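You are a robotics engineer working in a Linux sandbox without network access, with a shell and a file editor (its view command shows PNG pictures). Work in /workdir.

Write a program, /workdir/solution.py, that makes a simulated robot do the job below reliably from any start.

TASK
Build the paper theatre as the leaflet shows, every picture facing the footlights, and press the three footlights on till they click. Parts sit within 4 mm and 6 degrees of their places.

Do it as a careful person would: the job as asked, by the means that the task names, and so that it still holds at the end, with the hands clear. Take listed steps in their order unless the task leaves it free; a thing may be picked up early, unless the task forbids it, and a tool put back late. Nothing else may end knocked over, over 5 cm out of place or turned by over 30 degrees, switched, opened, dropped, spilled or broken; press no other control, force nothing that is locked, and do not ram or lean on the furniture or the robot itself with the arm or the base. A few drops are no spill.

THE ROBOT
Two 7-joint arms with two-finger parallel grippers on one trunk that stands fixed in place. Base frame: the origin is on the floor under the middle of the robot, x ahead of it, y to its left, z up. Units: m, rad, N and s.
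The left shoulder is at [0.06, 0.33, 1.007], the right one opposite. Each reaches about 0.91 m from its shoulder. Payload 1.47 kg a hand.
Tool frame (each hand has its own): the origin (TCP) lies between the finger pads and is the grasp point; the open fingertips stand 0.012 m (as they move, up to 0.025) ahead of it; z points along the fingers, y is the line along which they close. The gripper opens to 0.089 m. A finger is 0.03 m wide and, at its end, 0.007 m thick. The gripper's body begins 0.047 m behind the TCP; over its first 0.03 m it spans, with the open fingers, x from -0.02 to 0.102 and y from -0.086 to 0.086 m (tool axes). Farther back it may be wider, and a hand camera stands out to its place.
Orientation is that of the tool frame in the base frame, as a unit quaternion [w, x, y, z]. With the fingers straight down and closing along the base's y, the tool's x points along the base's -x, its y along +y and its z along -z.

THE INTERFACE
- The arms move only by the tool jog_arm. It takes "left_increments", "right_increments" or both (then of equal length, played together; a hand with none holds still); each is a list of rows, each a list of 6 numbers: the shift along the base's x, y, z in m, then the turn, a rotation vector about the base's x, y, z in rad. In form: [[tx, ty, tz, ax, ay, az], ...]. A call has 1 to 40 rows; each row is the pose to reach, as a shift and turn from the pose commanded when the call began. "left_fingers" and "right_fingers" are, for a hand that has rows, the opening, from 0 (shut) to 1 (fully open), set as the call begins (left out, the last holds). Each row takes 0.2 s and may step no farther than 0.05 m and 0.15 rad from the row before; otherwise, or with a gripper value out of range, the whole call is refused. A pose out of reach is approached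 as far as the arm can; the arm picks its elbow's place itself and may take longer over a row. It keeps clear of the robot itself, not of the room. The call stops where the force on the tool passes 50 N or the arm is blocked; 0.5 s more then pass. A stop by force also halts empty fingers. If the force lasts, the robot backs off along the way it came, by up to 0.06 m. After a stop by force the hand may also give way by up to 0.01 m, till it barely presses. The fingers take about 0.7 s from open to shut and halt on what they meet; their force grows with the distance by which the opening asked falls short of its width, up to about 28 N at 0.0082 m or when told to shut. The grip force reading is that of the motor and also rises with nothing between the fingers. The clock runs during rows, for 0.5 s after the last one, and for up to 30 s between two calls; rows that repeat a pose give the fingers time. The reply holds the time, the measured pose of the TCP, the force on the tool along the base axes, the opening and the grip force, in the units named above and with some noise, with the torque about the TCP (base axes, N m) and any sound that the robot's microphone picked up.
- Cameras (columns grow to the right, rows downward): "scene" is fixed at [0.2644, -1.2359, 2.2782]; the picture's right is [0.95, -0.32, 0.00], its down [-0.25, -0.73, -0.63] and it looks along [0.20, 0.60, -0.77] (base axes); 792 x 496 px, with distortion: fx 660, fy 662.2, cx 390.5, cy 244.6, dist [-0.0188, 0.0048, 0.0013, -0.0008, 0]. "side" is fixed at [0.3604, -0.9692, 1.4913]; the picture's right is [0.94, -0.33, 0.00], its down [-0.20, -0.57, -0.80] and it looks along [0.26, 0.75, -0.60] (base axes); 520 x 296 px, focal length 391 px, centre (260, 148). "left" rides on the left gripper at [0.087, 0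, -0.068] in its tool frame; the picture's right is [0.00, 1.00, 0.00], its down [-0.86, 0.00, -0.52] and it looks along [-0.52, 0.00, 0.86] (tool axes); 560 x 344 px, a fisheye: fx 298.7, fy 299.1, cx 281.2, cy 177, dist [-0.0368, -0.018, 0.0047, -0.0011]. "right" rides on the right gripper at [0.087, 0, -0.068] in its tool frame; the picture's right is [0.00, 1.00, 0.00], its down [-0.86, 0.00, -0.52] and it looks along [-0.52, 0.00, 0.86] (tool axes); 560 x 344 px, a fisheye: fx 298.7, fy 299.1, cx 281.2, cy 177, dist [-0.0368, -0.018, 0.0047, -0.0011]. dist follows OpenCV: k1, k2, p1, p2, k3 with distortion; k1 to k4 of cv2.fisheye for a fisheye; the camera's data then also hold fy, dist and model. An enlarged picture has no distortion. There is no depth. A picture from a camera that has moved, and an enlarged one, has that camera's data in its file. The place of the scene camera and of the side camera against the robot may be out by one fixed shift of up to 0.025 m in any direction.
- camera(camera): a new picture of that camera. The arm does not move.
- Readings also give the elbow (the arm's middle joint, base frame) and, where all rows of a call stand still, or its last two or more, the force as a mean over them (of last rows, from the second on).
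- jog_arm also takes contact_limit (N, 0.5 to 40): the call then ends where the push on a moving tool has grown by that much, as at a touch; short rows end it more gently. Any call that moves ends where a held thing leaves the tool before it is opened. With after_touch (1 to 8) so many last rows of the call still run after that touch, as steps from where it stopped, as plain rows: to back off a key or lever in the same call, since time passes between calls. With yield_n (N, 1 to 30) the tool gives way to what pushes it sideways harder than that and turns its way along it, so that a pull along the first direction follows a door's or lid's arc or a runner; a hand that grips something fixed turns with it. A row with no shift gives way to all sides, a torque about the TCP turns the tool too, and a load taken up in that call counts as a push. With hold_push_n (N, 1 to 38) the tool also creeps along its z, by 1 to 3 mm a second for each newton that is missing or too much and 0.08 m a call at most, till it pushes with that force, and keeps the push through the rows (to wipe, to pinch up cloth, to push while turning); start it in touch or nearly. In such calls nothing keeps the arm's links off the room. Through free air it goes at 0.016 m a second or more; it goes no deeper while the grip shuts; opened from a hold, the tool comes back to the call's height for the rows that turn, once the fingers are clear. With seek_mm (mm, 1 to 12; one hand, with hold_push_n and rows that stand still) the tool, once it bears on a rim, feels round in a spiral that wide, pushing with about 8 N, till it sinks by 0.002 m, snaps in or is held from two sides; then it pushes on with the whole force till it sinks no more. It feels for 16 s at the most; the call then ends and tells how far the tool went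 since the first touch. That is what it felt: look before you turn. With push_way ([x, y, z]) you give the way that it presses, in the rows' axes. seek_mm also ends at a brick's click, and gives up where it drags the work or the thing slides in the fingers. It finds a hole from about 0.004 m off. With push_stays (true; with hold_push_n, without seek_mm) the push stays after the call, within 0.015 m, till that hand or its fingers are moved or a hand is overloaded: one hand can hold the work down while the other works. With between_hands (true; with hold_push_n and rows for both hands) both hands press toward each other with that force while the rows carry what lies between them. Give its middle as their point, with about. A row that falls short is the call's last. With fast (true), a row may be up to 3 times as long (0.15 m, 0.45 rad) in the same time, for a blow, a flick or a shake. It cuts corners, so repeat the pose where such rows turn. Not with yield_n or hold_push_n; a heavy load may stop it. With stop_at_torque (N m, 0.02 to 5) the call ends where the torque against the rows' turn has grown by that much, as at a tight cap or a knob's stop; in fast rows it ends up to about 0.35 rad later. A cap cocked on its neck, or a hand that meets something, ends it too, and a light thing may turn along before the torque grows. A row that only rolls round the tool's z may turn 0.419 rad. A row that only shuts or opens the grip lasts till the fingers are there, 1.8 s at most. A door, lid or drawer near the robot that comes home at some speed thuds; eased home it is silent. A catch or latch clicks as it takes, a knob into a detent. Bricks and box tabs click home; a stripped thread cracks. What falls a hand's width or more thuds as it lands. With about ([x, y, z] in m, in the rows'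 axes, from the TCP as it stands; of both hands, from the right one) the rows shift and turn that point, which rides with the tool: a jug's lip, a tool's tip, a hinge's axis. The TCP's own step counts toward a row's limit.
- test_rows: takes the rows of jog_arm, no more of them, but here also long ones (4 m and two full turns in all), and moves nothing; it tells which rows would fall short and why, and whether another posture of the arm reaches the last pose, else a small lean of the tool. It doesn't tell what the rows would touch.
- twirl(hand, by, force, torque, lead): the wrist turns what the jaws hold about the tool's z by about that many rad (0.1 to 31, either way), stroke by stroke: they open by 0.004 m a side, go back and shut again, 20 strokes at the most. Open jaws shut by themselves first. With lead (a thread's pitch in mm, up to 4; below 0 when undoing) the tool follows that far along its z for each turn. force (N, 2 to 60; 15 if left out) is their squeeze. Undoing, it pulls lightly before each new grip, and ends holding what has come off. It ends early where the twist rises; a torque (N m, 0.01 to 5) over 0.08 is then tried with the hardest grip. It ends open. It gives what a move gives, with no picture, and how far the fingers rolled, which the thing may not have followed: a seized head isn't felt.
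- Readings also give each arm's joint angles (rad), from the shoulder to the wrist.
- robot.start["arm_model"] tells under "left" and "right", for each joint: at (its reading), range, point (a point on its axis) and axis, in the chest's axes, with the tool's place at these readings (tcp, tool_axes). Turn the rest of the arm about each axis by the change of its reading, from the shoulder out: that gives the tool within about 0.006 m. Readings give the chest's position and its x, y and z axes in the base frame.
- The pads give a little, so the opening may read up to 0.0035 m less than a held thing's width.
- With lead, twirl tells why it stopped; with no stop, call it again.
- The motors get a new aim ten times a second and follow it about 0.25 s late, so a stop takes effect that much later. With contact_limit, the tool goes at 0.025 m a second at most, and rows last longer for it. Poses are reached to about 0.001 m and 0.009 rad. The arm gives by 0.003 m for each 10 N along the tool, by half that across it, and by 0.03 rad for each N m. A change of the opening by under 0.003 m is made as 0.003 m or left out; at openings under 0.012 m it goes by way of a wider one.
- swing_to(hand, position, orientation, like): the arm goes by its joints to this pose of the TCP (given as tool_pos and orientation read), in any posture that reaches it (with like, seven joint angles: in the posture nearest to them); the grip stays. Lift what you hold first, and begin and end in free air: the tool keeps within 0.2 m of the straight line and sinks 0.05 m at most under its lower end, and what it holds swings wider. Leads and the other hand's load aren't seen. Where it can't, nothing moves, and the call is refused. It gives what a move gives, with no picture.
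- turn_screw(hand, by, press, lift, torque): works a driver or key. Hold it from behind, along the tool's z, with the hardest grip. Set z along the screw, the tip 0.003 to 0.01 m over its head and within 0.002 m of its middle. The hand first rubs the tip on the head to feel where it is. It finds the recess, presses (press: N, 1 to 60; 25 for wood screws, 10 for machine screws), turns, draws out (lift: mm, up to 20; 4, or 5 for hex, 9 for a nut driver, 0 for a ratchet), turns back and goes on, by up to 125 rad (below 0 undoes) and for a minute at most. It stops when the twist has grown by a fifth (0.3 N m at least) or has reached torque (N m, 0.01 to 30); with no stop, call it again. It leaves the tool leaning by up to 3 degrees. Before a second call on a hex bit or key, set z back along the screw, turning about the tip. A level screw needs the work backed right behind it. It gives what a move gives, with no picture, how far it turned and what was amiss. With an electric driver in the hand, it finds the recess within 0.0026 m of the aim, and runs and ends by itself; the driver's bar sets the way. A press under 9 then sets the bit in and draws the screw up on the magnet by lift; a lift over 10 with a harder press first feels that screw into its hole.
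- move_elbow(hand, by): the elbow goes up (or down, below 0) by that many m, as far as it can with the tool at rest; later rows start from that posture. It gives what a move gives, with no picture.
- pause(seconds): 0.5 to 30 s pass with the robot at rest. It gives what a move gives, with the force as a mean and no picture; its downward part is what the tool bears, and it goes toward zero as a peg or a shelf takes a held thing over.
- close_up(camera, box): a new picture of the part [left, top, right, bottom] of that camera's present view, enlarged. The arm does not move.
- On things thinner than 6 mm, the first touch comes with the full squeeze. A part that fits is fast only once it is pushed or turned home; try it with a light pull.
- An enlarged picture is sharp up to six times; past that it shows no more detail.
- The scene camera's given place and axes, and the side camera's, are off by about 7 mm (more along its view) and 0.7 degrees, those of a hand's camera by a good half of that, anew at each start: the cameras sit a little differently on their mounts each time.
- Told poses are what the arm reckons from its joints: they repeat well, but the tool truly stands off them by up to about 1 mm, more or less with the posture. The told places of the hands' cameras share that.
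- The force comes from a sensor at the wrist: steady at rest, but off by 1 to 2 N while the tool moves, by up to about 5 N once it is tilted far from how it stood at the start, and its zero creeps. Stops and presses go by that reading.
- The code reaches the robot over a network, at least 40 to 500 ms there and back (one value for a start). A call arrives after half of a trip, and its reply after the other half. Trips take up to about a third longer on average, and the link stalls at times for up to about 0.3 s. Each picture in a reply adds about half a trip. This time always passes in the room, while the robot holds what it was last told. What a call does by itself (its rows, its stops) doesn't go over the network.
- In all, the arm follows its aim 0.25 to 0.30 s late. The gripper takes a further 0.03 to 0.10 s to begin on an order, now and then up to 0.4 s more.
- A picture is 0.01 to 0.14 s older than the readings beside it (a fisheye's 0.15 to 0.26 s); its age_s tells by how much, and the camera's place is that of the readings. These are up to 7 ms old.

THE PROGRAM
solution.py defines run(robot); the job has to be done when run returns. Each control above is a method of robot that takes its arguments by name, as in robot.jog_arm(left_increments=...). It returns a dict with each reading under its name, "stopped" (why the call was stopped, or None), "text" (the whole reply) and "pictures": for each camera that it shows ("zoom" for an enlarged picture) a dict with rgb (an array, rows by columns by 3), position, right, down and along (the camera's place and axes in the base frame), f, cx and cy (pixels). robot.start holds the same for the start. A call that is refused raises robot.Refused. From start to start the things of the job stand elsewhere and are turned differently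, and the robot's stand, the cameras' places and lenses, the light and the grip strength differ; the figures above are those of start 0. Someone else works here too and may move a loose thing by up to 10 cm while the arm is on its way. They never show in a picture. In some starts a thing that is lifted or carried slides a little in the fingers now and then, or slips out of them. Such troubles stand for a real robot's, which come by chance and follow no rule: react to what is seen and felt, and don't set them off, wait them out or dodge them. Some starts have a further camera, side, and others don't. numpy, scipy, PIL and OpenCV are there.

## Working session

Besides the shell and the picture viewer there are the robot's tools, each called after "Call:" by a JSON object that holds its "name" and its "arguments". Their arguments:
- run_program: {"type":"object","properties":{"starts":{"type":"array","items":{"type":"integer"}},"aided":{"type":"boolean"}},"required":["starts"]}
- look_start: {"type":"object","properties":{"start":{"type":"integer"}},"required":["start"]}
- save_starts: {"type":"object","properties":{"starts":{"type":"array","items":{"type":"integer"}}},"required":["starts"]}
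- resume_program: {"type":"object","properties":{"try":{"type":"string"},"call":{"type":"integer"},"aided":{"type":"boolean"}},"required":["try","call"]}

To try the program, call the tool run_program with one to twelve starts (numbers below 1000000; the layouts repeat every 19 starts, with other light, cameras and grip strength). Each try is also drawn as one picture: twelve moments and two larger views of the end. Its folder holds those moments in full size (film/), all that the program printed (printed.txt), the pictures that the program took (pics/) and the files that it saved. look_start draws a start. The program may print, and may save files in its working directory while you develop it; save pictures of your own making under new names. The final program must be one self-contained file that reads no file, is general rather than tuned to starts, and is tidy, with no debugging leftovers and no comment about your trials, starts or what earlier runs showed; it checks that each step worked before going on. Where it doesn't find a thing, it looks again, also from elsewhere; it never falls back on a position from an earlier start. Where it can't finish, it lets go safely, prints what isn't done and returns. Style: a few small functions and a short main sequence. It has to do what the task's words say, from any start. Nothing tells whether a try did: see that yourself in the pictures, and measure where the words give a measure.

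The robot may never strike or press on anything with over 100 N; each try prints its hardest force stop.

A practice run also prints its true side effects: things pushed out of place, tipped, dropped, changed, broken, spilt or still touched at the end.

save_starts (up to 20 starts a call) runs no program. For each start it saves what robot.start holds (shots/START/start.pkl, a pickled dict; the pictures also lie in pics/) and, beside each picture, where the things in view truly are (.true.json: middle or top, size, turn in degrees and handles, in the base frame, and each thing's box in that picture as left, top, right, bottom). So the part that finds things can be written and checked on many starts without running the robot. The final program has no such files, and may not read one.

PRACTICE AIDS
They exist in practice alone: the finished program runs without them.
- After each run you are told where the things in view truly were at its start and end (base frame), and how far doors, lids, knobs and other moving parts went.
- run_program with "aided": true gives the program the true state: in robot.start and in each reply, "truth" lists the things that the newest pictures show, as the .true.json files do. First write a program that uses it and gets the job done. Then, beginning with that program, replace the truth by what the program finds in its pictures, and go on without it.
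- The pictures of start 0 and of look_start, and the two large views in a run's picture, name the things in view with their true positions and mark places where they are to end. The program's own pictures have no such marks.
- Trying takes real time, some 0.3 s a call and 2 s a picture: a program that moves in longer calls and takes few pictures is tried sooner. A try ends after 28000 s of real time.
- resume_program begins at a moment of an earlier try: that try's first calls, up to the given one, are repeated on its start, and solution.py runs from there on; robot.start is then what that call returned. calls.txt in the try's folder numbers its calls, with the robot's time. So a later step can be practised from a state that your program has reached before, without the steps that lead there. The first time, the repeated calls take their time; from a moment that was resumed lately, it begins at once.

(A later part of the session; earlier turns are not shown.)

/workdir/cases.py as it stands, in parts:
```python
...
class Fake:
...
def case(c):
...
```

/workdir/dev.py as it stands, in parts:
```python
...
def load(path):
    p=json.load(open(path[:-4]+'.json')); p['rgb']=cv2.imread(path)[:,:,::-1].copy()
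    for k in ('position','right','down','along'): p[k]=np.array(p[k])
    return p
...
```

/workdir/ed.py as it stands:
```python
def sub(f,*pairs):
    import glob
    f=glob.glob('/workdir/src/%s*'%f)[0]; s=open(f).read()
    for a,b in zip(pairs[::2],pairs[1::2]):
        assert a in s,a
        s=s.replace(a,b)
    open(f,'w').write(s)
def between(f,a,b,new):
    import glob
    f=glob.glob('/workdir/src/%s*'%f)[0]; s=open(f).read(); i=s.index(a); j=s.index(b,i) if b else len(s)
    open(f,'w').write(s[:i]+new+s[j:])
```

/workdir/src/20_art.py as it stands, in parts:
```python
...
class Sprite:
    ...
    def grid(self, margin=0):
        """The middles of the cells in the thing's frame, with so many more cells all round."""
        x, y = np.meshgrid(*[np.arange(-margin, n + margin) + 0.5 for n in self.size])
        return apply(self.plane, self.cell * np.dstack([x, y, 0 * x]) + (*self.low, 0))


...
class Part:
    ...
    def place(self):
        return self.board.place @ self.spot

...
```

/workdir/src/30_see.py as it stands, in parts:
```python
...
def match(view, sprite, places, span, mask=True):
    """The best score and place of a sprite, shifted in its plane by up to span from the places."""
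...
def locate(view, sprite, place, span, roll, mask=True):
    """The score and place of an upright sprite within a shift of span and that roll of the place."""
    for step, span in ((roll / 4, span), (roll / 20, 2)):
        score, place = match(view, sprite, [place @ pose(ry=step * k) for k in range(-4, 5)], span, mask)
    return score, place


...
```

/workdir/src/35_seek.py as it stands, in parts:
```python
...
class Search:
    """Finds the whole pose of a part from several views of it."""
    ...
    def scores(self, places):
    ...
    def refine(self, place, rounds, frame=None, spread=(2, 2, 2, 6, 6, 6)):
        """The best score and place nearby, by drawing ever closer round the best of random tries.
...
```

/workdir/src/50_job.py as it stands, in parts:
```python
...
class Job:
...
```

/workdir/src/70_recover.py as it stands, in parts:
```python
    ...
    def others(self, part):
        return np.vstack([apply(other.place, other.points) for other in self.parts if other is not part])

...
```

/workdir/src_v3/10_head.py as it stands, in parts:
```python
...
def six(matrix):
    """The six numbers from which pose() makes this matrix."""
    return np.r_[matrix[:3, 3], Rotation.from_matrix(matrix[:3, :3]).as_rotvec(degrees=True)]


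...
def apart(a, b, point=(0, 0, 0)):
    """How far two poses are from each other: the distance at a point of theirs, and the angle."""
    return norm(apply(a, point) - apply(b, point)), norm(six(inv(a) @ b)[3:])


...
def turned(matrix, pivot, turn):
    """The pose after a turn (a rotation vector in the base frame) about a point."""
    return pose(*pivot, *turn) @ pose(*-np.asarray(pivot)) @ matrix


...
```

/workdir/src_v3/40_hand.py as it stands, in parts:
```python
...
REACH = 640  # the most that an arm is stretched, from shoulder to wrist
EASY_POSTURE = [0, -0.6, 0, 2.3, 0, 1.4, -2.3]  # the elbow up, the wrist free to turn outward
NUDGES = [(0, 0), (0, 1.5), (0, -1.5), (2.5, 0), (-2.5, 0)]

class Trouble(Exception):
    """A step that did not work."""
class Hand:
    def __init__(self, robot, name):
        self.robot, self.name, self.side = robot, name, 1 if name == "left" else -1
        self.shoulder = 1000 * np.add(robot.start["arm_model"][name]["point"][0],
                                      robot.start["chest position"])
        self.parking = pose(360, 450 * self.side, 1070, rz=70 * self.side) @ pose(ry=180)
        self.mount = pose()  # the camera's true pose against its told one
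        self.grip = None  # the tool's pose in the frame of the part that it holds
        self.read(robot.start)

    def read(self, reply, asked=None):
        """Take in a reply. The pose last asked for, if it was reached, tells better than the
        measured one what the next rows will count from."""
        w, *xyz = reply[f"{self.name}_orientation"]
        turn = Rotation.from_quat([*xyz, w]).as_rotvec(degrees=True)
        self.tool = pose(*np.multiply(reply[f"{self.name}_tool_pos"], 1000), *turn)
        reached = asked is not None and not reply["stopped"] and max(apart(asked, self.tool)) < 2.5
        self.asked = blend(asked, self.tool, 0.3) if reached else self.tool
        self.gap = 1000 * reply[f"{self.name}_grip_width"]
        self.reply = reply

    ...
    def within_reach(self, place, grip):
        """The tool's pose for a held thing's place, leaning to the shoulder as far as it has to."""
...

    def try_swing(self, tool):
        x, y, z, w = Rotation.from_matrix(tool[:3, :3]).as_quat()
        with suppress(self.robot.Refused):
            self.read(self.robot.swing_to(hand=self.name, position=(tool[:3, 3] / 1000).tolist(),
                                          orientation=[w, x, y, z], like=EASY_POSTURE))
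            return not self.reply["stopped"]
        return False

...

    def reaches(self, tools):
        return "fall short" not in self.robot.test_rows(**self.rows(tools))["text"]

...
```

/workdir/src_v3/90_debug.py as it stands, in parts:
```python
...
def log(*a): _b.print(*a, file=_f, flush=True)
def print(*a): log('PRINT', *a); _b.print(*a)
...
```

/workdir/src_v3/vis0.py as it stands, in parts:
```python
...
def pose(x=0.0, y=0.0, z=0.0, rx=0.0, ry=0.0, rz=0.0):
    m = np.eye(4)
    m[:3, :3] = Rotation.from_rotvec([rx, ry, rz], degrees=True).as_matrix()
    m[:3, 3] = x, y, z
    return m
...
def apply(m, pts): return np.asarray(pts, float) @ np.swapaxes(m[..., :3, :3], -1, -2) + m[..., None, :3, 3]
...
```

```bash
cd /workdir; for f in $(grep -l "left the tool" runs/*/log.txt); do echo "== $f"; awk '/^=====/{p=$0} /^  #[0-9]+ t/{prev2=prev; prev=$0} /TEXT.*left the tool/{print p; print "   ", substr(prev2,1,90); print "   ", substr(prev,1,90)}' $f; done
```

```text
== runs/007_start5/log.txt
== runs/012_start0/log.txt

      #74 t200.3 r fingers/swivel/face_stage/set_up n2 at [671.0, -185.2, 791.9] e [-0.2, 0.5,
      #75 t206.0 r swivel/face_stage/set_up n33 at [619.2, -225.9, 795.5] e [33.4, 2.9, 4.1, -

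      #100 t279.5 r fingers/swivel/face_stage/set_up n2 at [536.1, -233.2, 791.6] e [0.2, 0.1,
      #101 t284.1 r swivel/face_stage/set_up n33 at [532.7, -228.1, 795.3] e [-2.0, -32.4, 3.9

      #113 t313.0 r fingers/swivel/face_stage/set_up n2 at [507.3, -233.9, 791.8] e [0.4, 0.0,
      #114 t320.3 r swivel/face_stage/set_up n33 at [524.7, -183.0, 795.7] e [-0.7, -8.5, 4.3,
== runs/024_start19/log.txt
===== cottage 131
      #139 t403.3 r pick n5 at [601.4, -380.5, 849.9] e [0.2, -0.1, -0.3, -0.2, -0.0, -0.1] F 
      #140 t405.6 r pick n5 at [600.6, -381.3, 1016.1] e [-0.5, -0.8, 0.2, 0.2, 0.0, -0.1] F [
== runs/024_start23/log.txt
===== right fern 255
      #264 t487.7 r pick n7 at [612.9, -576.2, 984.3] e [-0.4, -0.4, 0.0, -0.2, 0.5, 0.3] F [0
      #265 t489.6 r put n9 at [587.9, -338.7, 983.5] e [6.0, -55.3, -0.1, -0.4, -0.0, -0.4] F 
== runs/024_start24/log.txt
===== cottage 95
      #102 t237.8 r fingers/grasp/pick n2 at [638.2, -303.4, 832.1] e [0.0, 0.0, 0.1, -0.0, -0
      #103 t239.5 r pick n5 at [638.7, -303.2, 850.1] e [0.5, 0.2, 0.0, -0.0, -0.0, 0.0] F [-0
== runs/029_start23/log.txt
===== right fern 266
      #275 t510.7 r pick n5 at [611.7, -574.9, 984.0] e [-0.1, 0.0, -0.5, -0.0, 0.1, 0.1] F [0
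      #276 t512.8 r put n9 at [581.7, -305.5, 984.3] e [1.8, -20.2, 0.4, -0.0, 0.1, -0.3] F [0
== runs/032_start0/log.txt
===== left pillar 380
      #388 t910.4 l pick n5 at [715.5, 143.0, 907.8] e [0.3, 0.2, 0.3, -0.0, 0.0, 0.0] F [0.4,
      #389 t912.3 l pick n5 at [711.9, 144.0, 1055.7] e [2.5, -0.7, -18.2, 0.6, 0.7, -0.3] F [
== runs/032_start11/log.txt
===== right pine 135
      #144 t291.7 r pick n5 at [719.5, -389.5, 1057.9] e [-0.8, -0.3, 0.3, 0.1, -0.0, 0.1] F [
      #145 t293.3 r put n9 at [674.5, -290.7, 1058.4] e [93.2, -201.2, 0.6, -0.3, -2.1, -0.7] 
== runs/032_start16/log.txt
===== left fern 250
      #250 t510.5 l fingers/grasp/pick n2 at [594.7, 160.3, 843.7] e [-0.1, 1.1, 0.7, -0.2, 0.
      #251 t511.6 r aim/watch/pick n2 at [363.2, -152.8, 966.5] e [1.7, -0.2, 0.1, 0.0, 0.0, 0
===== toadstool 278
      #285 t573.0 r fingers/grasp/pick n2 at [605.6, -350.0, 803.9] e [0.0, 0.0, 0.1, 0.0, 0.0
      #286 t575.0 r pick n5 at [605.3, -349.7, 822.0] e [-0.3, 0.3, 0.1, 0.0, 0.0, -0.0] F [-0
== runs/032_start7/log.txt
===== left pillar 361
      #370 t718.7 l pick n5 at [707.6, 257.2, 1075.3] e [0.3, 0.1, 0.7, 0.2, -0.3, -0.1] F [-0
      #371 t720.1 l  n5 at [603.8, 166.6, 1073.8] e [0.3, 0.6, -1.3, -0.3, 0.1, 0.1] F [-0.2, 
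== runs/044_start24/log.txt

      #421 t783.8 r put_light n25 at [490.3, -41.8, 821.2] e [0.6, -0.7, 0.5, -0.1, -0.2, 0.1]
      #425 t789.4 r take_back/put_light n30 at [499.4, -236.7, 820.3] e [-72.8, 73.6, 15.2, -0
== runs/045_start24/log.txt

      #553 t1038.0 r fingers/shut/grasp/pick_light n2 at [571.3, -311.3, 796.4] e [-0.4, 0.2, 
      #554 t1039.9 r put_light n27 at [527.1, -313.8, 820.7] e [33.2, -217.7, 0.7, -0.1, -0.2,
== runs/046_start36/log.txt
===== cottage 86
      #94 t224.1 r pick n5 at [555.7, -325.5, 850.3] e [0.0, -0.1, -0.1, -0.0, 0.0, -0.0] F [-
      #95 t225.6 r pick n5 at [556.0, -325.4, 985.1] e [0.1, 0.1, -30.6, 0.1, -0.1, -0.1] F [-
== runs/052_start10/log.txt
===== toadstool 451
      #458 t1169.6 r fingers/shut/grasp/pick n2 at [615.9, -465.2, 803.6] e [0.0, 0.3, 0.2, -0
      #459 t1171.6 r pick n5 at [615.6, -465.3, 820.9] e [-0.3, -0.1, -0.7, -0.0, -0.0, 0.0] F
===== left pillar 715
      #723 t1930.7 l pick n5 at [660.3, 95.6, 908.5] e [-0.4, 0.1, 0.0, -0.0, -0.0, -0.1] F [0
      #724 t1932.5 l pick n5 at [660.4, 96.1, 1056.3] e [-0.1, 0.1, -19.0, -0.1, -0.0, 0.1] F 
===== beam 816
      #836 t2210.3 r pick n5 at [679.6, -478.6, 802.7] e [-0.4, 0.0, -0.1, 0.0, -0.0, 0.0] F [
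      #837 t2212.0 r pick n5 at [679.5, -478.9, 966.3] e [-0.5, -0.6, -2.5, 0.1, 0.4, -0.3] F 
== runs/052_start3/log.txt
===== cottage 95
      #102 t251.8 r fingers/shut/grasp/pick n2 at [629.9, -367.5, 825.6] e [0.0, 0.0, 0.4, -0.
      #103 t253.6 r pick n5 at [629.9, -367.8, 843.3] e [0.0, -0.3, -0.3, 0.0, 0.0, -0.0] F [-
===== right pine 307
      #321 t864.5 r pick n5 at [775.6, -481.2, 890.5] e [0.1, 0.1, -0.1, -0.1, -0.1, -0.1] F [
      #322 t866.2 r pick n5 at [760.6, -478.7, 1057.4] e [0.2, 0.1, 1.3, 0.2, -0.1, 0.0] F [-0
```

```bash
cd /workdir; cat > q1.py <<'E'
from cases import *
import sys
cv2.setNumThreads(1)
def seeks(run):
    out=[]
    for f in sorted(glob.glob(f'/workdir/runs/{run:03d}_*/log.txt')):
        start=int(f.split('start')[1].split('/')[0]); fresh=False
        for l in open(f):
            m=re.match(r'  #(\d+)',l)
            if m: call=int(m[1])
            if l.startswith('====='): name=' '.join(l.split()[1:-1]); ck=int(l.split()[-1]); n=0
            if l.startswith('PRINT Trouble'): fresh=True
            if l.startswith('NOTE seek') and fresh:
                a=re.findall(r'\[.*?\]',l)
                out.append(dict(run=run,start=start,name=name,views=eval(a[0]),call=call,ck=ck,n=n,score=float(l.split()[2]),found=[float(x) for x in a[1][1:-1].split()],at=[0,0,0])); fresh=False; n+=1
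    return out
if __name__=='__main__':
  for i,c in enumerate(seeks(52)):
    if c['n']>0 or c['name']=='beam': continue
    job,part,views,near,t=case(dict(c,call=c['ck']))
    home=part.place; s=Search(part,views,job.others(part))
    sc,p=s.refine(home,10,spread=(1,1,1,2,2,2))
    l=[locate(v,part.sprite,home,12,8,part.sprite.grid()[...,2]>4) for v in views[:2]]
    print(i,c['start'],c['name'],'seek %.2f'%c['score'],'true off',None if t is None else np.round(apply(inv(home),t)-part.mid,1),'home %.2f ref %.2f'%(s.scores(home[None])[0],sc),np.round(six(inv(home)@p)).astype(int),'loc',[('%.2f'%a,np.round(six(inv(home)@b)[[0,2,4]]).astype(int).tolist()) for a,b in l],flush=True)
E
python3 q1.py
```

```text
0 1 deer seek 0.62 true off [121.9  16.6 -17.9] home -0.06 ref 0.01 [ 5 -1 -3  1 -4 -2] loc [('0.22', [0, -5, -10]), ('0.23', [3, -5, -4])]
2 1 left fern seek 0.28 true off [-1.8 -0.6  0.1] home 0.44 ref 0.56 [-2 -2  0 -4  0  1] loc [('0.82', [-2, 0, 0]), ('0.77', [-3, 0, 1])]
4 1 left pillar seek 0.43 true off [ 561.4 -307.3 -817.4] home -0.09 ref 0.02 [ 19 -29   7 -22  -3  13] loc [('0.11', [-14, -4, -7]), ('0.00', [15, 12, 10])]
6 10 left pine seek 0.64 true off [ -3.8 -38.7 -49.7] home -0.29 ref -0.19 [  3  -9   7 -15   9   2] loc [('0.19', [13, 13, 5]), ('0.22', [-4, 12, -10])]
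8 10 left oak seek 0.40 true off [ 0.   2.6 -0.1] home 0.63 ref 0.74 [ 0 -2  0 -4  0  1] loc [('0.81', [0, 2, 0]), ('0.79', [0, 2, -2])]
10 10 toadstool seek 0.52 true off [-0.1  0.  -0.1] home 0.54 ref 0.57 [ 0  0 -1 -1 -1 -2] loc [('0.75', [0, -1, 1]), ('0.74', [-1, 0, 1])]
12 10 left pillar seek 0.71 true off [ 70.6   0.2 -43.7] home -0.13 ref -0.03 [-23 -24  12 -24  20  -1] loc [('0.16', [16, 12, 7]), ('0.12', [14, 13, 5])]
15 13 deer seek 0.42 true off [ 1.2 -1.8  0.1] home 0.38 ref 0.43 [ 1 -2  0 -2  0  1] loc [('0.67', [0, 0, 0]), ('0.64', [-1, -1, 1])]
17 13 left fern seek 0.23 true off [-0.4 -1.5  0.1] home 0.46 ref 0.51 [ 0 -3  0 -7  0  2] loc [('0.81', [0, 0, 0]), ('0.77', [-1, -1, 1])]
19 13 left pillar seek 0.71 true off [160.6 -19.3 -65.4] home -0.05 ref 0.02 [ -5 -25   8 -27   7  -6] loc [('0.12', [-14, 2, -8]), ('0.10', [12, -16, 10])]
21 3 cottage seek 0.55 true off [ 0.6 -0.5  0.4] home 0.65 ref 0.72 [ 1 -3 -1 -7  0 -4] loc [('0.91', [2, 0, 0]), ('0.89', [2, -1, 0])]
23 3 right pine seek 0.34 true off [-13.8  12.1   0.4] home 0.09 ref 0.46 [-13   6   9  -6   1   5] loc [('0.68', [-15, 7, -2]), ('0.45', [13, -9, 10])]
25 3 right oak seek 0.75 true off [191.9 -63.4  24.1] home -0.45 ref -0.36 [  9 -26   2 -28  -3  23] loc [('-0.12', [-5, -7, 10]), ('0.18', [-15, 4, -7])]
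26 5 left pine seek 0.71 true off [232.   39.3 -55.2] home -0.07 ref 0.02 [-8 -5  4  0 -3  7] loc [('0.22', [-1, 11, -10]), ('0.25', [-3, 5, -10])]
27 5 left oak seek 0.34 true off [-320.1 -111.8  -15.2] home -0.38 ref -0.08 [19 21 41 17 -7 30] loc [('-0.08', [-16, 12, -10]), ('0.15', [12, 16, -6])]
29 5 toadstool seek 0.51 true off [-1.3 -0.5 -0.2] home 0.41 ref 0.48 [-1 -1 -1 -6 -1 -4] loc [('0.72', [-1, 0, 0]), ('0.68', [-1, 0, 0])]
32 9 left pine seek 0.67 true off [-91.8 -15.  -56.6] home -0.25 ref -0.10 [ -7 -15  30 -15  17   4] loc [('0.17', [-7, 15, 6]), ('0.21', [-11, 10, -10])]
33 9 left oak seek 0.44 true off [-0.4  1.8 -0.2] home 0.51 ref 0.72 [-1 -2  1 -4  0  0] loc [('0.81', [0, 2, -2]), ('0.75', [1, 3, -5])]
34 9 toadstool seek 0.66 true off [23.4 -9.   5.8] home -0.06 ref 0.38 [ -2 -24  -6 -13  18   1] loc [('0.63', [-12, 16, 6]), ('0.20', [-15, 9, -6])]
```

```bash
cd /workdir; python3 - <<'E'
import pickle,numpy as np
s=pickle.load(open('shots/3/start.pkl','rb')); m=s['arm_model']
for k,v in m['left'].items(): print(k,np.round(v,3).tolist() if not isinstance(v,str) else v)
print(m['right']['range'], m['right']['axis'])
E
cat ik.py | head -40
grep -n "^  #6\(1[5-9]\|2[0-9]\|3[0-3]\) \|REFUSED" runs/052_start3/log.txt | cut -c1-230 | head -30
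```

```text
at [-0.556, -0.266, -0.021, 2.013, -0.005, 1.395, 2.566]
range [[-3.054, 3.054], [-2.025, 2.059], [-3.054, 3.054], [-0.052, 3.159], [-3.054, 3.054], [-1.658, 3.107], [-3.054, 3.054]]
point [[0.06, 0.33, 0.0], [0.06, 0.33, 0.0], [-0.005, 0.289, 0.283], [0.037, 0.317, 0.296], [0.331, 0.508, 0.313], [0.331, 0.508, 0.313], [0.395, 0.55, 0.216]]
axis [[0.0, 0.0, -1.0], [-0.528, 0.849, 0.0], [0.223, 0.139, -0.965], [-0.545, 0.838, -0.006], [-0.826, -0.536, 0.175], [-0.544, 0.839, -0.0], [0.0, 0.0, 1.0]]
from dev import *
from sol import *
ST=pickle.load(open('/workdir/shots/14/start.pkl','rb'))
def fk(name,q,allp=False):
    m=ST['arm_model'][name]; T=np.eye(4); P=[]
    for a,p,ax,v in zip(m['at'],m['point'],m['axis'],q):
        p=np.array(p)*1000; P.append(apply(T,p)+(0,0,1007))
        T=T@pose(*p,*np.degrees(v-a)*np.array(ax))@pose(*-p)
    t=np.eye(4); t[:3,3]=np.array(m['tcp'])*1000; t[:3,:3]=Rotation.from_matrix(np.array(m['tool_axes']).T).as_matrix()
    out=pose(z=1007)@T@t
    return (out,P) if allp else out
def ik(name,tool,q0=(0,-0.6,0,2.3,0,1.4,-1)):
    r=np.array(ST['arm_model'][name]['range']); q0=np.array(q0,float)
    s=least_squares(lambda q:np.r_[six(inv(tool)@fk(name,q))*(1,1,1,4,4,4),0.3*(q-q0)],q0,bounds=r.T)
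    return s.x,norm(s.fun[:6])
647:  #615 t1639.2 l fingers/shut/take/<genexpr>/retrieve n2 at [625.2, -138.0, 841.9] e [0.2, 0.2, -0.1, 0.0, -0.1, -0.1] F [-0.2, 2.4, -0.2] gap 29.6 0.0 q [1.2, 1.1, -0.4, 1.3, 1.8, -0.4, -0.6] 
648:  #616 t1640.5 l fingers/shut/take/<genexpr>/retrieve n2 at [625.2, -138.0, 841.9] e [0.2, 0.2, -0.0, 0.0, -0.1, -0.1] F [-0.4, 2.3, -0.2] gap 22.9 0.1 q [1.2, 1.1, -0.4, 1.3, 1.8, -0.4, -0.6] 
649:  #617 t1641.8 l fingers/shut/take/<genexpr>/retrieve n2 at [625.2, -138.0, 841.9] e [0.1, 0.1, -0.0, 0.0, -0.1, -0.1] F [-0.1, 2.2, -0.2] gap 26.6 0.1 q [1.2, 1.1, -0.4, 1.3, 1.8, -0.4, -0.6] 
650:  #618 t1643.2 l fingers/shut/take/<genexpr>/retrieve n2 at [625.2, -138.0, 841.9] e [0.1, 0.1, -0.0, 0.0, -0.0, -0.0] F [-0.2, 2.4, 0.0] gap 21.5 0.1 q [1.2, 1.1, -0.4, 1.3, 1.8, -0.4, -0.6] 
651:  #619 t1644.3 l fingers/shut/take/<genexpr>/retrieve n2 at [625.2, -138.0, 841.9] e [0.1, 0.1, -0.0, 0.0, -0.0, -0.0] F [-0.2, 2.3, -0.2] gap 25.5 0.0 q [1.2, 1.1, -0.4, 1.3, 1.8, -0.4, -0.6] 
652:  #620 t1645.6 l fingers/shut/take/<genexpr>/retrieve n2 at [625.2, -138.0, 841.9] e [0.0, 0.0, -0.0, 0.0, -0.0, -0.0] F [-0.1, 2.3, -0.3] gap 19.6 0.0 q [1.2, 1.1, -0.4, 1.3, 1.8, -0.4, -0.6] 
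653:  #621 t1646.9 l fingers/shut/take/<genexpr>/retrieve n2 at [625.2, -138.0, 841.9] e [0.0, 0.0, -0.0, 0.0, -0.0, -0.0] F [-0.1, 2.6, -0.2] gap 23.7 0.0 q [1.2, 1.1, -0.4, 1.3, 1.8, -0.4, -0.6] 
654:  #622 t1648.4 l fingers/shut/take/<genexpr>/retrieve n2 at [625.2, -138.0, 841.9] e [0.0, 0.0, -0.0, 0.0, -0.0, -0.0] F [0.0, 2.6, -0.2] gap 18.9 0.1 q [1.2, 1.1, -0.4, 1.3, 1.8, -0.4, -0.6] 
655:  #623 t1649.5 l fingers/shut/take/<genexpr>/retrieve n2 at [625.2, -138.0, 841.9] e [0.0, 0.0, -0.0, 0.0, -0.0, -0.0] F [0.0, 2.2, -0.2] gap 22.9 0.0 q [1.2, 1.1, -0.4, 1.3, 1.8, -0.4, -0.6] 
656:  #624 t1650.8 l fingers/shut/take/<genexpr>/retrieve n2 at [625.2, -138.1, 842.0] e [0.0, -0.1, 0.1, 0.0, -0.0, -0.0] F [-0.5, 2.2, 0.2] gap 17.8 1.4 q [1.2, 1.1, -0.4, 1.3, 1.8, -0.4, -0.6] 
657:  #625 t1651.9 l fingers/shut/take/<genexpr>/retrieve n2 at [625.2, -138.1, 841.9] e [0.0, -0.1, -0.0, 0.0, -0.0, -0.0] F [-0.3, 2.4, 0.1] gap 21.1 0.0 q [1.2, 1.1, -0.4, 1.3, 1.8, -0.4, -0.6] 
658:  #626 t1653.2 l fingers/shut/take/<genexpr>/retrieve n2 at [625.2, -138.1, 842.0] e [0.0, -0.0, 0.1, 0.0, -0.0, -0.0] F [0.0, 2.6, 0.0] gap 17.0 4.2 q [1.2, 1.1, -0.4, 1.3, 1.8, -0.4, -0.6] 
659:  #627 t1655.7 l take/<genexpr>/retrieve n9 at [624.9, -137.9, 864.0] e [-0.3, 0.2, 0.0, -0.1, 0.0, 0.1] F [0.0, 2.4, -0.6] gap 17.0 4.5 q [1.2, 1.0, -0.3, 1.3, 1.8, -0.5, -0.7] 
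660:  #628 t1660.0 l take/<genexpr>/retrieve n17 at [623.2, -137.5, 1068.8] e [-1.7, 0.4, -14.1, -0.1, 0.2, 0.1] F [-0.1, 2.0, -0.9] gap 17.0 4.1 q [0.8, 1.0, 0.6, 0.5, 1.8, -1.0, -1.6] 
663:  #629 swing r try_swing/swing/park/hands_up/take_stock q [-0.1, -0.5, -0.2, 2.2, -0.1, 1.4, -2.2] 
664:  REFUSED swing_to try_swing/swing/hands_up/take_stock it found no way there; nothing moved
665:  REFUSED swing_to try_swing/swing/hands_up/take_stock it found no way there; nothing moved
666:  #630 t1662.8 l swing/hands_up/take_stock n4 at [623.1, -137.6, 1068.9] e [-0.1, -0.1, 0.1, 0.2, 0.1, -0.1] F [0.2, 2.3, -0.4] gap 17.0 4.0 q [0.8, 1.0, 0.6, 0.5, 1.8, -1.0, -1.6] 
667:  REFUSED swing_to try_swing/swing/hands_up/take_stock it found no way there; nothing moved
668:  REFUSED swing_to try_swing/swing/hands_up/take_stock it found no way there; nothing moved
669:  #631 t1664.7 l swing/hands_up/take_stock n4 at [623.1, -137.6, 1068.9] e [0.0, 0.0, 0.0, 0.2, -0.1, -0.1] F [0.1, 2.2, -0.4] gap 17.0 3.8 q [0.8, 1.0, 0.6, 0.5, 1.8, -1.0, -1.6] 
672:  #632 swing r try_swing/swing/park/hands_up q [-0.1, -0.5, -0.2, 2.2, -0.1, 1.4, -2.2] 
673:  REFUSED swing_to try_swing/swing/park/hands_up it found no way there; nothing moved
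674:  REFUSED swing_to try_swing/swing/park/hands_up it found no way there; nothing moved
675:  #633 t1667.4 l swing/park/hands_up n4 at [623.1, -137.6, 1068.9] e [0.0, 0.0, 0.0, 0.1, -0.0, -0.1] F [0.0, 2.5, -0.4] gap 17.0 4.0 q [0.8, 1.0, 0.6, 0.5, 1.8, -1.0, -1.6] 
676:  REFUSED swing_to try_swing/swing/park/hands_up it found no way there; nothing moved
677:  REFUSED swing_to try_swing/swing/park/hands_up it found no way there; nothing moved
681:  REFUSED swing_to try_swing/swing/hands_up/let_go it found no way there; nothing moved
682:  REFUSED swing_to try_swing/swing/hands_up/let_go it found no way there; nothing moved
684:  REFUSED swing_to try_swing/swing/hands_up/let_go it found no way there; nothing movedTraceback (most recent call last):
  File "<stdin>", line 3, in <module>
    return _wrapfunc(a, 'round', decimals=decimals, out=out)
    return _wrapit(obj, method, *args, **kwds)
    result = getattr(arr, method)(*args, **kwds)
numpy._core._exceptions._UFuncOutputCastingError: Cannot cast ufunc 'multiply' output from dtype('float64') to dtype('bool') with casting rule 'same_kind'
```

```bash
cd /workdir; for s in 5 13; do echo == $s; grep -n -B14 -m1 "finds no way" runs/052_start$s/log.txt | grep -v "view\|fit v\|match v" | sed 's/ e \[[^]]*\] F \[[^]]*\]//' | cut -c1-200; done; grep -h " swing " runs/052_*/log.txt | awk '{print $3,$4}' | sort | uniq -c | sort -rn | head -20
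```

```text
== 5
1120-NOTE over right [  0.   0.  30.   0. 180.   0.] z [ 0. -1. -0.] [-0.  1.  0.]
1121-  #981 t2404.6 r hand_over/retrieve n3 at [618.9, -39.7, 1108.3] gap 32.4 0.0 q [0.0, 1.1, 0.2, 0.7, -1.7, -1.5, -0.7] 
1122-  #982 t2408.8 r hand_over/retrieve n17 at [619.6, -0.6, 1109.8] gap 32.4 0.1 q [0.1, 1.2, 0.2, 0.5, -1.7, -1.4, -0.6] 
1123-NOTE met [0.02, 0.36, -0.51]
1124-  #983 t2410.3 r fingers/shut/hand_over/retrieve n2 at [619.5, -0.7, 1109.7] gap 15.9 27.8 q [0.1, 1.2, 0.2, 0.5, -1.7, -1.4, -0.6] 
1125-  #984 t2411.6 l fingers/hand_over/retrieve n2 at [590.4, 37.8, 1096.8] gap 27.3 0.0 q [-0.7, 0.5, 1.0, 1.9, 1.3, 1.1, -1.0] 
1126-  #985 t2414.2 l hand_over/retrieve n9 at [589.2, 148.0, 1102.2] gap 27.3 0.1 q [-0.9, 0.4, 1.0, 1.9, 1.2, 1.4, -1.0] 
1127-  #986 swing l try_swing/swing/park/hand_over/retrieve q [-0.1, -0.5, -0.2, 2.2, -0.1, 1.4, -2.2] 
1128-  REFUSED swing_to try_swing/swing/retrieve it found no way there; nothing moved
1129-  REFUSED swing_to try_swing/swing/retrieve it found no way there; nothing moved
1130-  #987 t2419.7 r swing/retrieve n10 at [619.3, -1.6, 1109.7] gap 15.9 27.7 q [0.1, 1.2, 0.3, 0.5, -1.8, -1.4, -1.6] 
1131-  REFUSED swing_to try_swing/swing/retrieve it found no way there; nothing moved
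1132-  REFUSED swing_to try_swing/swing/retrieve it found no way there; nothing moved
1133-  #988 t2421.6 r swing/retrieve n4 at [619.3, -1.6, 1109.5] gap 15.9 27.6 q [0.1, 1.2, 0.3, 0.5, -1.8, -1.4, -1.6] 
1134:PRINT Trouble with the beam: the right arm finds no way to its aim
== 13
994-  REFUSED swing_to try_swing/swing/meet/hand_over/retrieve it found no way there; nothing moved
995-  #855 t2108.4 r swing/meet/hand_over/retrieve n4 at [574.0, -1.9, 1106.1] gap 2.9 25.7 q [2.8, -0.6, -1.7, 1.5, 2.2, -0.8, -1.6] 
996-  REFUSED swing_to try_swing/swing/meet/hand_over/retrieve it found no way there; nothing moved
997-  REFUSED swing_to try_swing/swing/meet/hand_over/retrieve it found no way there; nothing moved
998-  #856 t2110.2 r swing/meet/hand_over/retrieve n4 at [573.9, -1.7, 1106.1] gap 2.9 25.5 q [2.8, -0.6, -1.7, 1.5, 2.2, -0.8, -1.6] 
999-PRINT Trouble with the left pillar: the hands cannot meet
1000-NOTE GAVE UP the left pillar could not be put in
1001-  #857 swing l try_swing/swing/park/hands_up q [-0.2, -0.5, -0.2, 2.2, -0.1, 1.4, -2.2] 
1002-  REFUSED swing_to try_swing/swing/hands_up it found no way there; nothing moved
1003-  REFUSED swing_to try_swing/swing/hands_up it found no way there; nothing moved
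1004-  #858 t2112.9 r swing/hands_up n4 at [574.0, -1.8, 1106.1] gap 2.9 25.4 q [2.8, -0.6, -1.7, 1.5, 2.2, -0.8, -1.6] 
1005-  REFUSED swing_to try_swing/swing/hands_up it found no way there; nothing moved
1006-  REFUSED swing_to try_swing/swing/hands_up it found no way there; nothing moved
1007-  #859 t2114.7 r swing/hands_up n4 at [573.9, -2.0, 1106.0] gap 2.9 25.2 q [2.8, -0.6, -1.7, 1.5, 2.2, -0.8, -1.6] 
1008:PRINT Gave up: the right arm finds no way to its aim. Not put in: deer, left fern, left pillar, right pillar, beam, crest, left footlight, middle footlight, right footlight.
     65 r try_swing/swing/park/survey/seek/retrieve
     45 l try_swing/swing/park/survey/seek/retrieve
     38 r try_swing/swing/park/hands_up/take_stock
     37 l try_swing/swing/park/hands_up/take_stock
     19 r try_swing/swing/park/take_stock
     18 r try_swing/swing/park
     18 l try_swing/swing/park/take_stock
     18 l try_swing/swing/park/hands_up
     17 r try_swing/swing/park/hands_up
     16 l try_swing/swing/meet/hand_over/retrieve
     15 r try_swing/swing/meet/hand_over/retrieve
     14 r try_swing/swing/take/<genexpr>/retrieve
     13 r try_swing/swing/park/hand_over/retrieve
     13 l try_swing/swing/park/hand_over/retrieve
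     12 l try_swing/swing/park
     11 l try_swing/swing/take/<genexpr>/retrieve
      8 r try_swing/swing/park/swivel/face_stage
      8 l try_swing/swing/park/take/<genexpr>/retrieve
      8 l try_swing/swing/park/swivel/face_stage
      7 r try_swing/swing/park/take/<genexpr>/retrieve
```

```bash
cd /workdir; python3 - <<'E'
import glob,re,pickle
for f in sorted(glob.glob('runs/0[345]*/log.txt')):
    q={}; last=None
    for l in open(f):
        m=re.match(r'  #(\d+) (?:swing|t[\d.]+) ([lr]) .* q (\[[^]]*\])',l)
        if m: q[m[2]]=m[3]; call=m[1]
        if 'REFUSED swing' in l:
            key=(q.get('l'),q.get('r'))
            if last is None or int(call)-last>12: print(f[5:16],call,l.split()[2][16:45],l.split(maxsplit=3)[3][:50].strip(),'L',q.get('l'),'R',q.get('r'))
            last=int(call)
s=pickle.load(open('shots/3/start.pkl','rb')); m=s['arm_model']
print({k:v for k,v in m['left'].items() if k not in('at','range','point','axis')}, list(m), m['right']['axis'], m['right']['at'])
E
grep -h " swing " runs/0[345]*/log.txt | grep -v "park" | sed 's/.*swing \([lr]\) try_swing.swing.\([a-z_]*\).* q /\1 \2 /' | grep -E "^[lr] (take|meet)" | sort | awk '{printf "%s; ", $0}' | tr -d ' ' | cut -c1-3500
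```

```text
047_start36 507  it found no way there; nothing moved L None R None
051_start36 144 meet/hand_over/retrieve it found no way there; nothing moved L [1.9, -0.2, -1.6, 2.2, -1.3, -0.5, -2.1] R [-0.1, -0.5, -0.2, 2.2, -0.1, 1.4, -2.2]
052_start10 762 meet/hand_over/retrieve it found no way there; nothing moved L [0.4, 0.7, 0.1, 0.7, 0.0, 1.5, -1.1] R [-0.1, -0.5, -0.2, 2.2, -0.1, 1.4, -2.2]
052_start13 836 meet/hand_over/retrieve it found no way there; nothing moved L [-0.2, -0.5, -0.2, 2.2, -0.1, 1.4, -2.2] R [2.8, -0.5, -1.8, 1.4, 2.3, -0.8, -1.3]
052_start3/ 629 hands_up/take_stock it found no way there; nothing moved L [0.8, 1.0, 0.6, 0.5, 1.8, -1.0, -1.6] R [-0.1, -0.5, -0.2, 2.2, -0.1, 1.4, -2.2]
052_start5/ 180 meet/hand_over/retrieve it found no way there; nothing moved L [-0.1, -0.5, -0.2, 2.2, -0.1, 1.4, -2.2] R [0.2, 0.9, 0.2, 0.7, 0.8, 1.2, -1.3]
052_start5/ 986 retrieve it found no way there; nothing moved L [-0.1, -0.5, -0.2, 2.2, -0.1, 1.4, -2.2] R [0.1, 1.2, 0.2, 0.5, -1.7, -1.4, -0.6]
052_start9/ 176 meet/hand_over/retrieve it found no way there; nothing moved L [-0.3, 0.7, 0.2, 0.7, 0.0, 1.7, -1.8] R [-0.1, -0.5, -0.2, 2.2, -0.1, 1.4, -2.2]
{'slides': [False, False, False, False, False, False, False], 'tcp': [0.3949, 0.5495, 0.066], 'tool_axes': [[-1.0, 0.0, 0.0002], [0.0, 1.0, -0.0003], [-0.0002, -0.0003, -1.0]]} ['left', 'right'] [[0.0, 0.0, 1.0], [-0.9676, 0.2523, 0.0], [-0.1671, -0.6408, 0.7493], [-0.6074, 0.6655, 0.4338], [0.7564, 0.6515, 0.0595], [-0.6525, 0.7577, -0.0013], [0.0018, -0.0002, -1.0]] [1.31563, -0.72379, -0.71419, 2.09352, -0.45082, 1.62909, -2.42932]
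lmeet[-0.1,-0.5,-0.2,2.2,-0.1,1.4,-2.2];lmeet[-0.1,-0.5,-0.2,2.2,-0.1,1.4,-2.2];lmeet[-0.1,-0.5,-0.2,2.2,-0.1,1.4,-2.2];lmeet[-0.1,0.1,0.1,2.0,1.5,1.5,-0.2];lmeet[-0.1,0.4,0.2,1.7,1.5,1.4,2.2];lmeet[-0.2,-0.5,-0.2,2.2,-0.1,1.4,-2.2];lmeet[-0.4,0.6,0.4,1.6,1.4,1.6,-1.2];lmeet[-0.6,0.5,0.6,1.8,1.4,1.6,-1.3];lmeet[-0.6,0.6,0.8,1.5,1.0,1.4,-1.5];lmeet[-0.7,-0.1,1.0,1.7,0.7,1.0,1.3];lmeet[-0.7,-0.6,0.9,2.1,1.1,0.8,-1.1];lmeet[-0.7,-0.9,1.0,2.2,1.2,0.8,0.1];lmeet[-0.7,0.5,1.0,1.9,1.3,1.1,-1.0];lmeet[-0.8,0.8,1.0,1.6,1.1,1.4,-1.1];lmeet[-0.9,0.6,1.6,2.1,0.7,-0.2,-1.5];lmeet[0.8,-0.2,-0.4,2.3,2.0,0.6,-0.5];lmeet[0.8,0.2,-0.8,1.8,1.4,1.2,0.5];lmeet[1.1,-0.1,-0.8,2.0,1.3,0.5,-1.0];lmeet[1.3,-0.6,-1.1,2.4,-1.8,-0.4,-1.8];ltake[-0.3,0.7,0.2,0.9,0.0,1.6,-1.8];ltake[-1.1,-0.9,1.7,2.1,1.5,0.1,-0.6];ltake[-1.1,-0.9,1.8,2.1,1.4,0.0,-0.7];ltake[-2.3,-1.4,1.0,0.6,1.8,2.0,-0.1];ltake[0.4,0.8,0.1,0.7,0.0,1.6,-1.1];ltake[0.5,0.8,0.3,0.7,0.2,1.6,-0.7];ltake[0.9,0.8,-0.3,0.8,0.2,1.6,-0.8];ltake[1.0,0.5,-0.1,1.6,-1.3,1.2,-2.7];ltake[1.0,0.8,-0.1,1.1,2.1,-0.7,-1.3];ltake[1.3,0.8,-1.0,1.3,0.2,1.1,-0.1];ltake[1.6,0.6,-0.8,1.8,1.8,-0.5,-0.9];rmeet[-0.1,0.5,0.2,1.1,1.2,1.5,-1.3];rmeet[-0.1,1.1,0.2,0.7,-1.7,-1.6,-0.7];rmeet[-0.2,-0.5,-0.2,2.2,-0.1,1.4,-2.2];rmeet[-0.2,-0.5,-0.2,2.2,-0.1,1.4,-2.2];rmeet[-0.2,0.3,0.1,1.6,1.3,1.6,-1.0];rmeet[-0.2,0.4,0.1,1.6,1.3,1.6,-1.0];rmeet[-0.3,0.2,0.3,1.8,1.3,1.5,-1.0];rmeet[-0.4,0.5,0.4,1.7,1.4,1.5,-1.0];rmeet[-0.9,0.7,1.4,2.0,-0.7,0.2,-3.1];rmeet[-1.1,0.8,1.9,1.8,-0.4,0.9,-3.1];rmeet[-1.3,1.1,1.6,2.1,0.7,0.8,-3.0];rmeet[0.2,0.1,0.2,2.0,1.0,0.4,-1.9];rmeet[0.2,0.2,-0.0,1.5,-2.3,-0.9,-2.6];rmeet[0.8,-0.2,-0.4,2.2,1.7,0.6,-0.6];rmeet[0.9,-0.4,-0.7,2.4,1.7,0.7,-0.4];rmeet[1.3,-0.4,-1.0,2.2,1.2,0.6,-2.5];rmeet[2.4,-0.4,-1.4,1.4,2.5,-1.0,-1.5];rtake[-0.2,0.4,-0.0,1.4,-0.1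,1.0,-1.4];rtake[-0.2,0.5,-0.0,1.2,-0.1,1.1,-1.6];rtake[-0.2,0.8,0.2,0.7,-0.0,1.9,-1.9];rtake[-0.8,-1.2,1.3,2.4,1.2,0.6,-0.0];rtake[-0.9,-0.9,1.2,2.4,1.2,0.4,-0.4];rtake[-2.0,-1.5,1.3,1.9,1.8,1.1,-0.6];rtake[0.0,0.8,-0.0,0.7,0.0,1.6,-1.5];rtake[0.1,0.4,-0.3,1.4,0.2,1.3,-1.3];rtake[0.1,0.9,0.2,0.8,0.8,1.2,-1.4];rtake[0.2,0.7,-0.2,0.9,-0.1,1.3,-1.4];rtake[0.4,0.8,-0.6,1.1,0.6,0.8,-0.1];rtake[0.5,1.1,-1.0,0.7,0.6,1.0,0.6];rtake[0.6,0.2,-0.5,1.7,-0.1,1.3,-0.4];rtake[0.7,-0.4,-0.5,2.5,0.9,0.5,-1.4];rtake[0.8,0.2,-0.7,2.0,0.5,0.2,-0.4];rtake[1.0,0.8,-1.5,1.6,1.2,1.9,1.0];rtake[1.1,0.4,-1.0,2.1,1.1,0.0,-0.8];rtake[1.1,0.5,-1.2,2.0,0.8,0.3,-0.3];
```

```bash
cd /workdir; cp -r src src_v4; python3 - <<'E'
from ed import *
sub('40','''EASY_POSTURE = [0, -0.6, 0, 2.3, 0, 1.4, -2.3]  # the elbow up, the wrist free to turn outward
''','''EASY_POSTURE = np.array([0, -0.6, 0, 2.3, 0, 1.4, -2.3])  # the elbow up, the wrist bent down
''','''        self.shoulder = 1000 * np.add(robot.start["arm_model"][name]["point"][0],
                                      robot.start["chest position"])
''','''        self.arm, self.chest = robot.start["arm_model"][name], robot.start["chest position"]
        self.shoulder = 1000 * np.add(self.chest, self.arm["point"][0])
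''','''        self.gap = 1000 * reply[f"{self.name}_grip_width"]
''','''        self.gap, self.joints = 1000 * reply[f"{self.name}_grip_width"], reply[f"{self.name}_joint angles"]
''')
between('40','    def try_swing','    def reaches','''    def tool_at(self, joints):
        """The tool's pose at these joint angles."""
        arm, tool = self.arm, pose(*1000 * np.add(self.chest, self.arm["tcp"]))
        tool[:3, :3] = np.transpose(arm["tool_axes"])
        for k in range(6, -1, -1):
            turn = np.multiply(arm["axis"][k], np.degrees(joints[k] - arm["at"][k]))
            tool = turned(tool, 1000 * np.add(self.chest, arm["point"][k]), turn)
        return tool

    def posture(self, tool):
        """The easiest joint angles for a pose of the tool. The wrist may roll, but not bend back."""
        def flaws(joints):
            return np.r_[six(inv(tool) @ self.tool_at(joints)) / (4, 4, 4, 1, 1, 1), 3 * (joints - EASY_POSTURE)[:6]]

        start = min((np.r_[EASY_POSTURE[:6], roll] for roll in range(-3, 4)), key=lambda each: norm(flaws(each)))
        joints = least_squares(flaws, start, bounds=((-3, -2, -3, 0.1, -3, 0.3, -9), 9), ftol=1e-3).x
        return np.r_[joints[:6], (joints[6] + np.pi) % (2 * np.pi) - np.pi]

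    def try_swing(self, tool, joints, halvings):
        """Go to a pose by the joints. A way that is refused is split in two, so many times over."""
        x, y, z, w = Rotation.from_matrix(tool[:3, :3]).as_quat()
        with suppress(self.robot.Refused):
            self.read(self.robot.swing_to(hand=self.name, position=(tool[:3, 3] / 1000).tolist(),
                                          orientation=[w, x, y, z], like=joints.clip(-3, 3).tolist()))
            return not self.reply["stopped"]
        middle = (joints + self.joints) / 2
        halfway = self.tool_at(middle)
        halfway[2, 3] = max(halfway[2, 3], min(tool[2, 3], self.tool[2, 3]))
        return halvings and self.try_swing(halfway, middle, halvings - 1) and self.try_swing(tool, joints, halvings - 1)

    def swing(self, tool):
        """Go to a pose in free air by the joints: at once, or else by way of the parking place."""
        tool = self.within_reach(tool, pose())
        joints = self.posture(tool)
        if not self.try_swing(tool, joints, 0):
            self.try_swing(self.parking, self.posture(self.parking), 3)
            if not self.try_swing(tool, joints, 2):
                raise Trouble(f"the {self.name} arm finds no way to its aim")

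''')
E
python3 - <<'E'
from cases import *
import time
job=Job(Fake(3))
for n,q in [('left',[0.8,1.0,0.6,0.5,1.8,-1.0,-1.6]),('right',[0.1,1.2,0.2,0.5,-1.7,-1.4,-0.6]),('right',[2.8,-0.6,-1.7,1.5,2.2,-0.8,-1.6]),('left',[-2.3,-1.4,1.0,0.6,1.8,2.0,-0.1]),('left',[-1.1,-0.9,1.7,2.1,1.5,0.1,-0.6]),('right',[-0.9,0.7,1.4,2.0,-0.7,0.2,-3.1]),('right',[-2.0,-1.5,1.3,1.9,1.8,1.1,-0.6]),('left',[1.3,-0.6,-1.1,2.4,-1.8,-0.4,-1.8]),('left',[-0.1,-0.5,-0.2,2.2,-0.1,1.4,-2.2]),('right',[-0.2,0.3,0.1,1.6,1.3,1.6,-1.0])]:
    h=job.hands[n]; t=h.tool_at(q); t0=time.time(); p=h.posture(t); dt=time.time()-t0
    print(n[0],q,'->',p.round(1).tolist(),np.round(apart(t,h.tool_at(p))),'%.2fs'%dt)
    pk=h.posture(h.parking)
    print('     ',[h.tool_at(a)[:3,3].round().astype(int).tolist() for a in np.linspace(q,pk,5)])
print(pk.round(2))
E
```

```text
l [0.8, 1.0, 0.6, 0.5, 1.8, -1.0, -1.6] -> [0.6, 0.4, 0.1, 1.6, -1.3, 0.5, 2.0] [1. 0.] 0.04s
      [[623, -150, 1090], [705, -99, 1328], [695, -7, 1357], [618, 220, 1218], [360, 450, 1070]]
r [0.1, 1.2, 0.2, 0.5, -1.7, -1.4, -0.6] -> [-0.1, 0.4, 0.3, 1.7, 1.6, 1.4, 2.1] [1. 0.] 0.03s
      [[614, 8, 1119], [772, -59, 1272], [807, -286, 1314], [635, -480, 1213], [360, -450, 1070]]
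r [2.8, -0.6, -1.7, 1.5, 2.2, -0.8, -1.6] -> [0.3, -0.1, 0.3, 2.1, 0.4, 0.3, 0.6] [1. 1.] 0.04s
      [[561, 9, 1086], [686, -156, 1271], [619, -238, 1376], [526, -285, 1254], [360, -450, 1070]]
l [-2.3, -1.4, 1.0, 0.6, 1.8, 2.0, -0.1] -> [0.5, 0.8, 0.0, 0.9, -0.2, 1.5, 0.3] [5. 1.] 0.03s
      [[659, 7, 968], [542, -3, 1277], [384, 181, 1425], [356, 388, 1312], [360, 450, 1070]]
l [-1.1, -0.9, 1.7, 2.1, 1.5, 0.1, -0.6] -> [0.3, 0.1, 0.3, 2.1, -1.7, 0.4, 1.8] [1. 1.] 0.02s
      [[573, -5, 1024], [555, 34, 1145], [520, 151, 1190], [463, 306, 1153], [360, 450, 1070]]
r [-0.9, 0.7, 1.4, 2.0, -0.7, 0.2, -3.1] -> [0.2, 0.2, 0.2, 1.9, 1.1, 0.4, 1.9] [1. 1.] 0.03s
      [[651, -59, 1048], [628, -179, 916], [573, -331, 934], [477, -427, 1014], [360, -450, 1070]]
r [-2.0, -1.5, 1.3, 1.9, 1.8, 1.1, -0.6] -> [-0.3, 0.2, 0.2, 1.9, -0.8, 0.3, 0.9] [2. 2.] 0.03s
      [[716, -368, 1006], [597, -250, 1193], [464, -283, 1262], [396, -376, 1200], [360, -450, 1070]]
l [1.3, -0.6, -1.1, 2.4, -1.8, -0.4, -1.8] -> [0.1, -0.6, 0.2, 2.5, 1.7, 0.7, 1.6] [1. 1.] 0.02s
      [[461, 99, 1138], [572, 257, 1169], [559, 418, 1152], [464, 489, 1104], [360, 450, 1070]]
l [-0.1, -0.5, -0.2, 2.2, -0.1, 1.4, -2.2] -> [-0.1, -0.5, -0.2, 2.2, -0.1, 1.4, -2.2] [0. 0.] 0.02s
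      [[381, 452, 1074], [376, 451, 1073], [371, 451, 1072], [365, 450, 1071], [360, 450, 1070]]
r [-0.2, 0.3, 0.1, 1.6, 1.3, 1.6, -1.0] -> [-0.2, 0.3, 0.1, 1.6, 1.3, 1.6, -1.0] [1. 0.] 0.04s
      [[611, -151, 1157], [551, -204, 1117], [490, -281, 1089], [425, -367, 1074], [360, -450, 1070]]
[-0.16 -0.54 -0.17  2.24 -0.09  1.44 -2.21]
```

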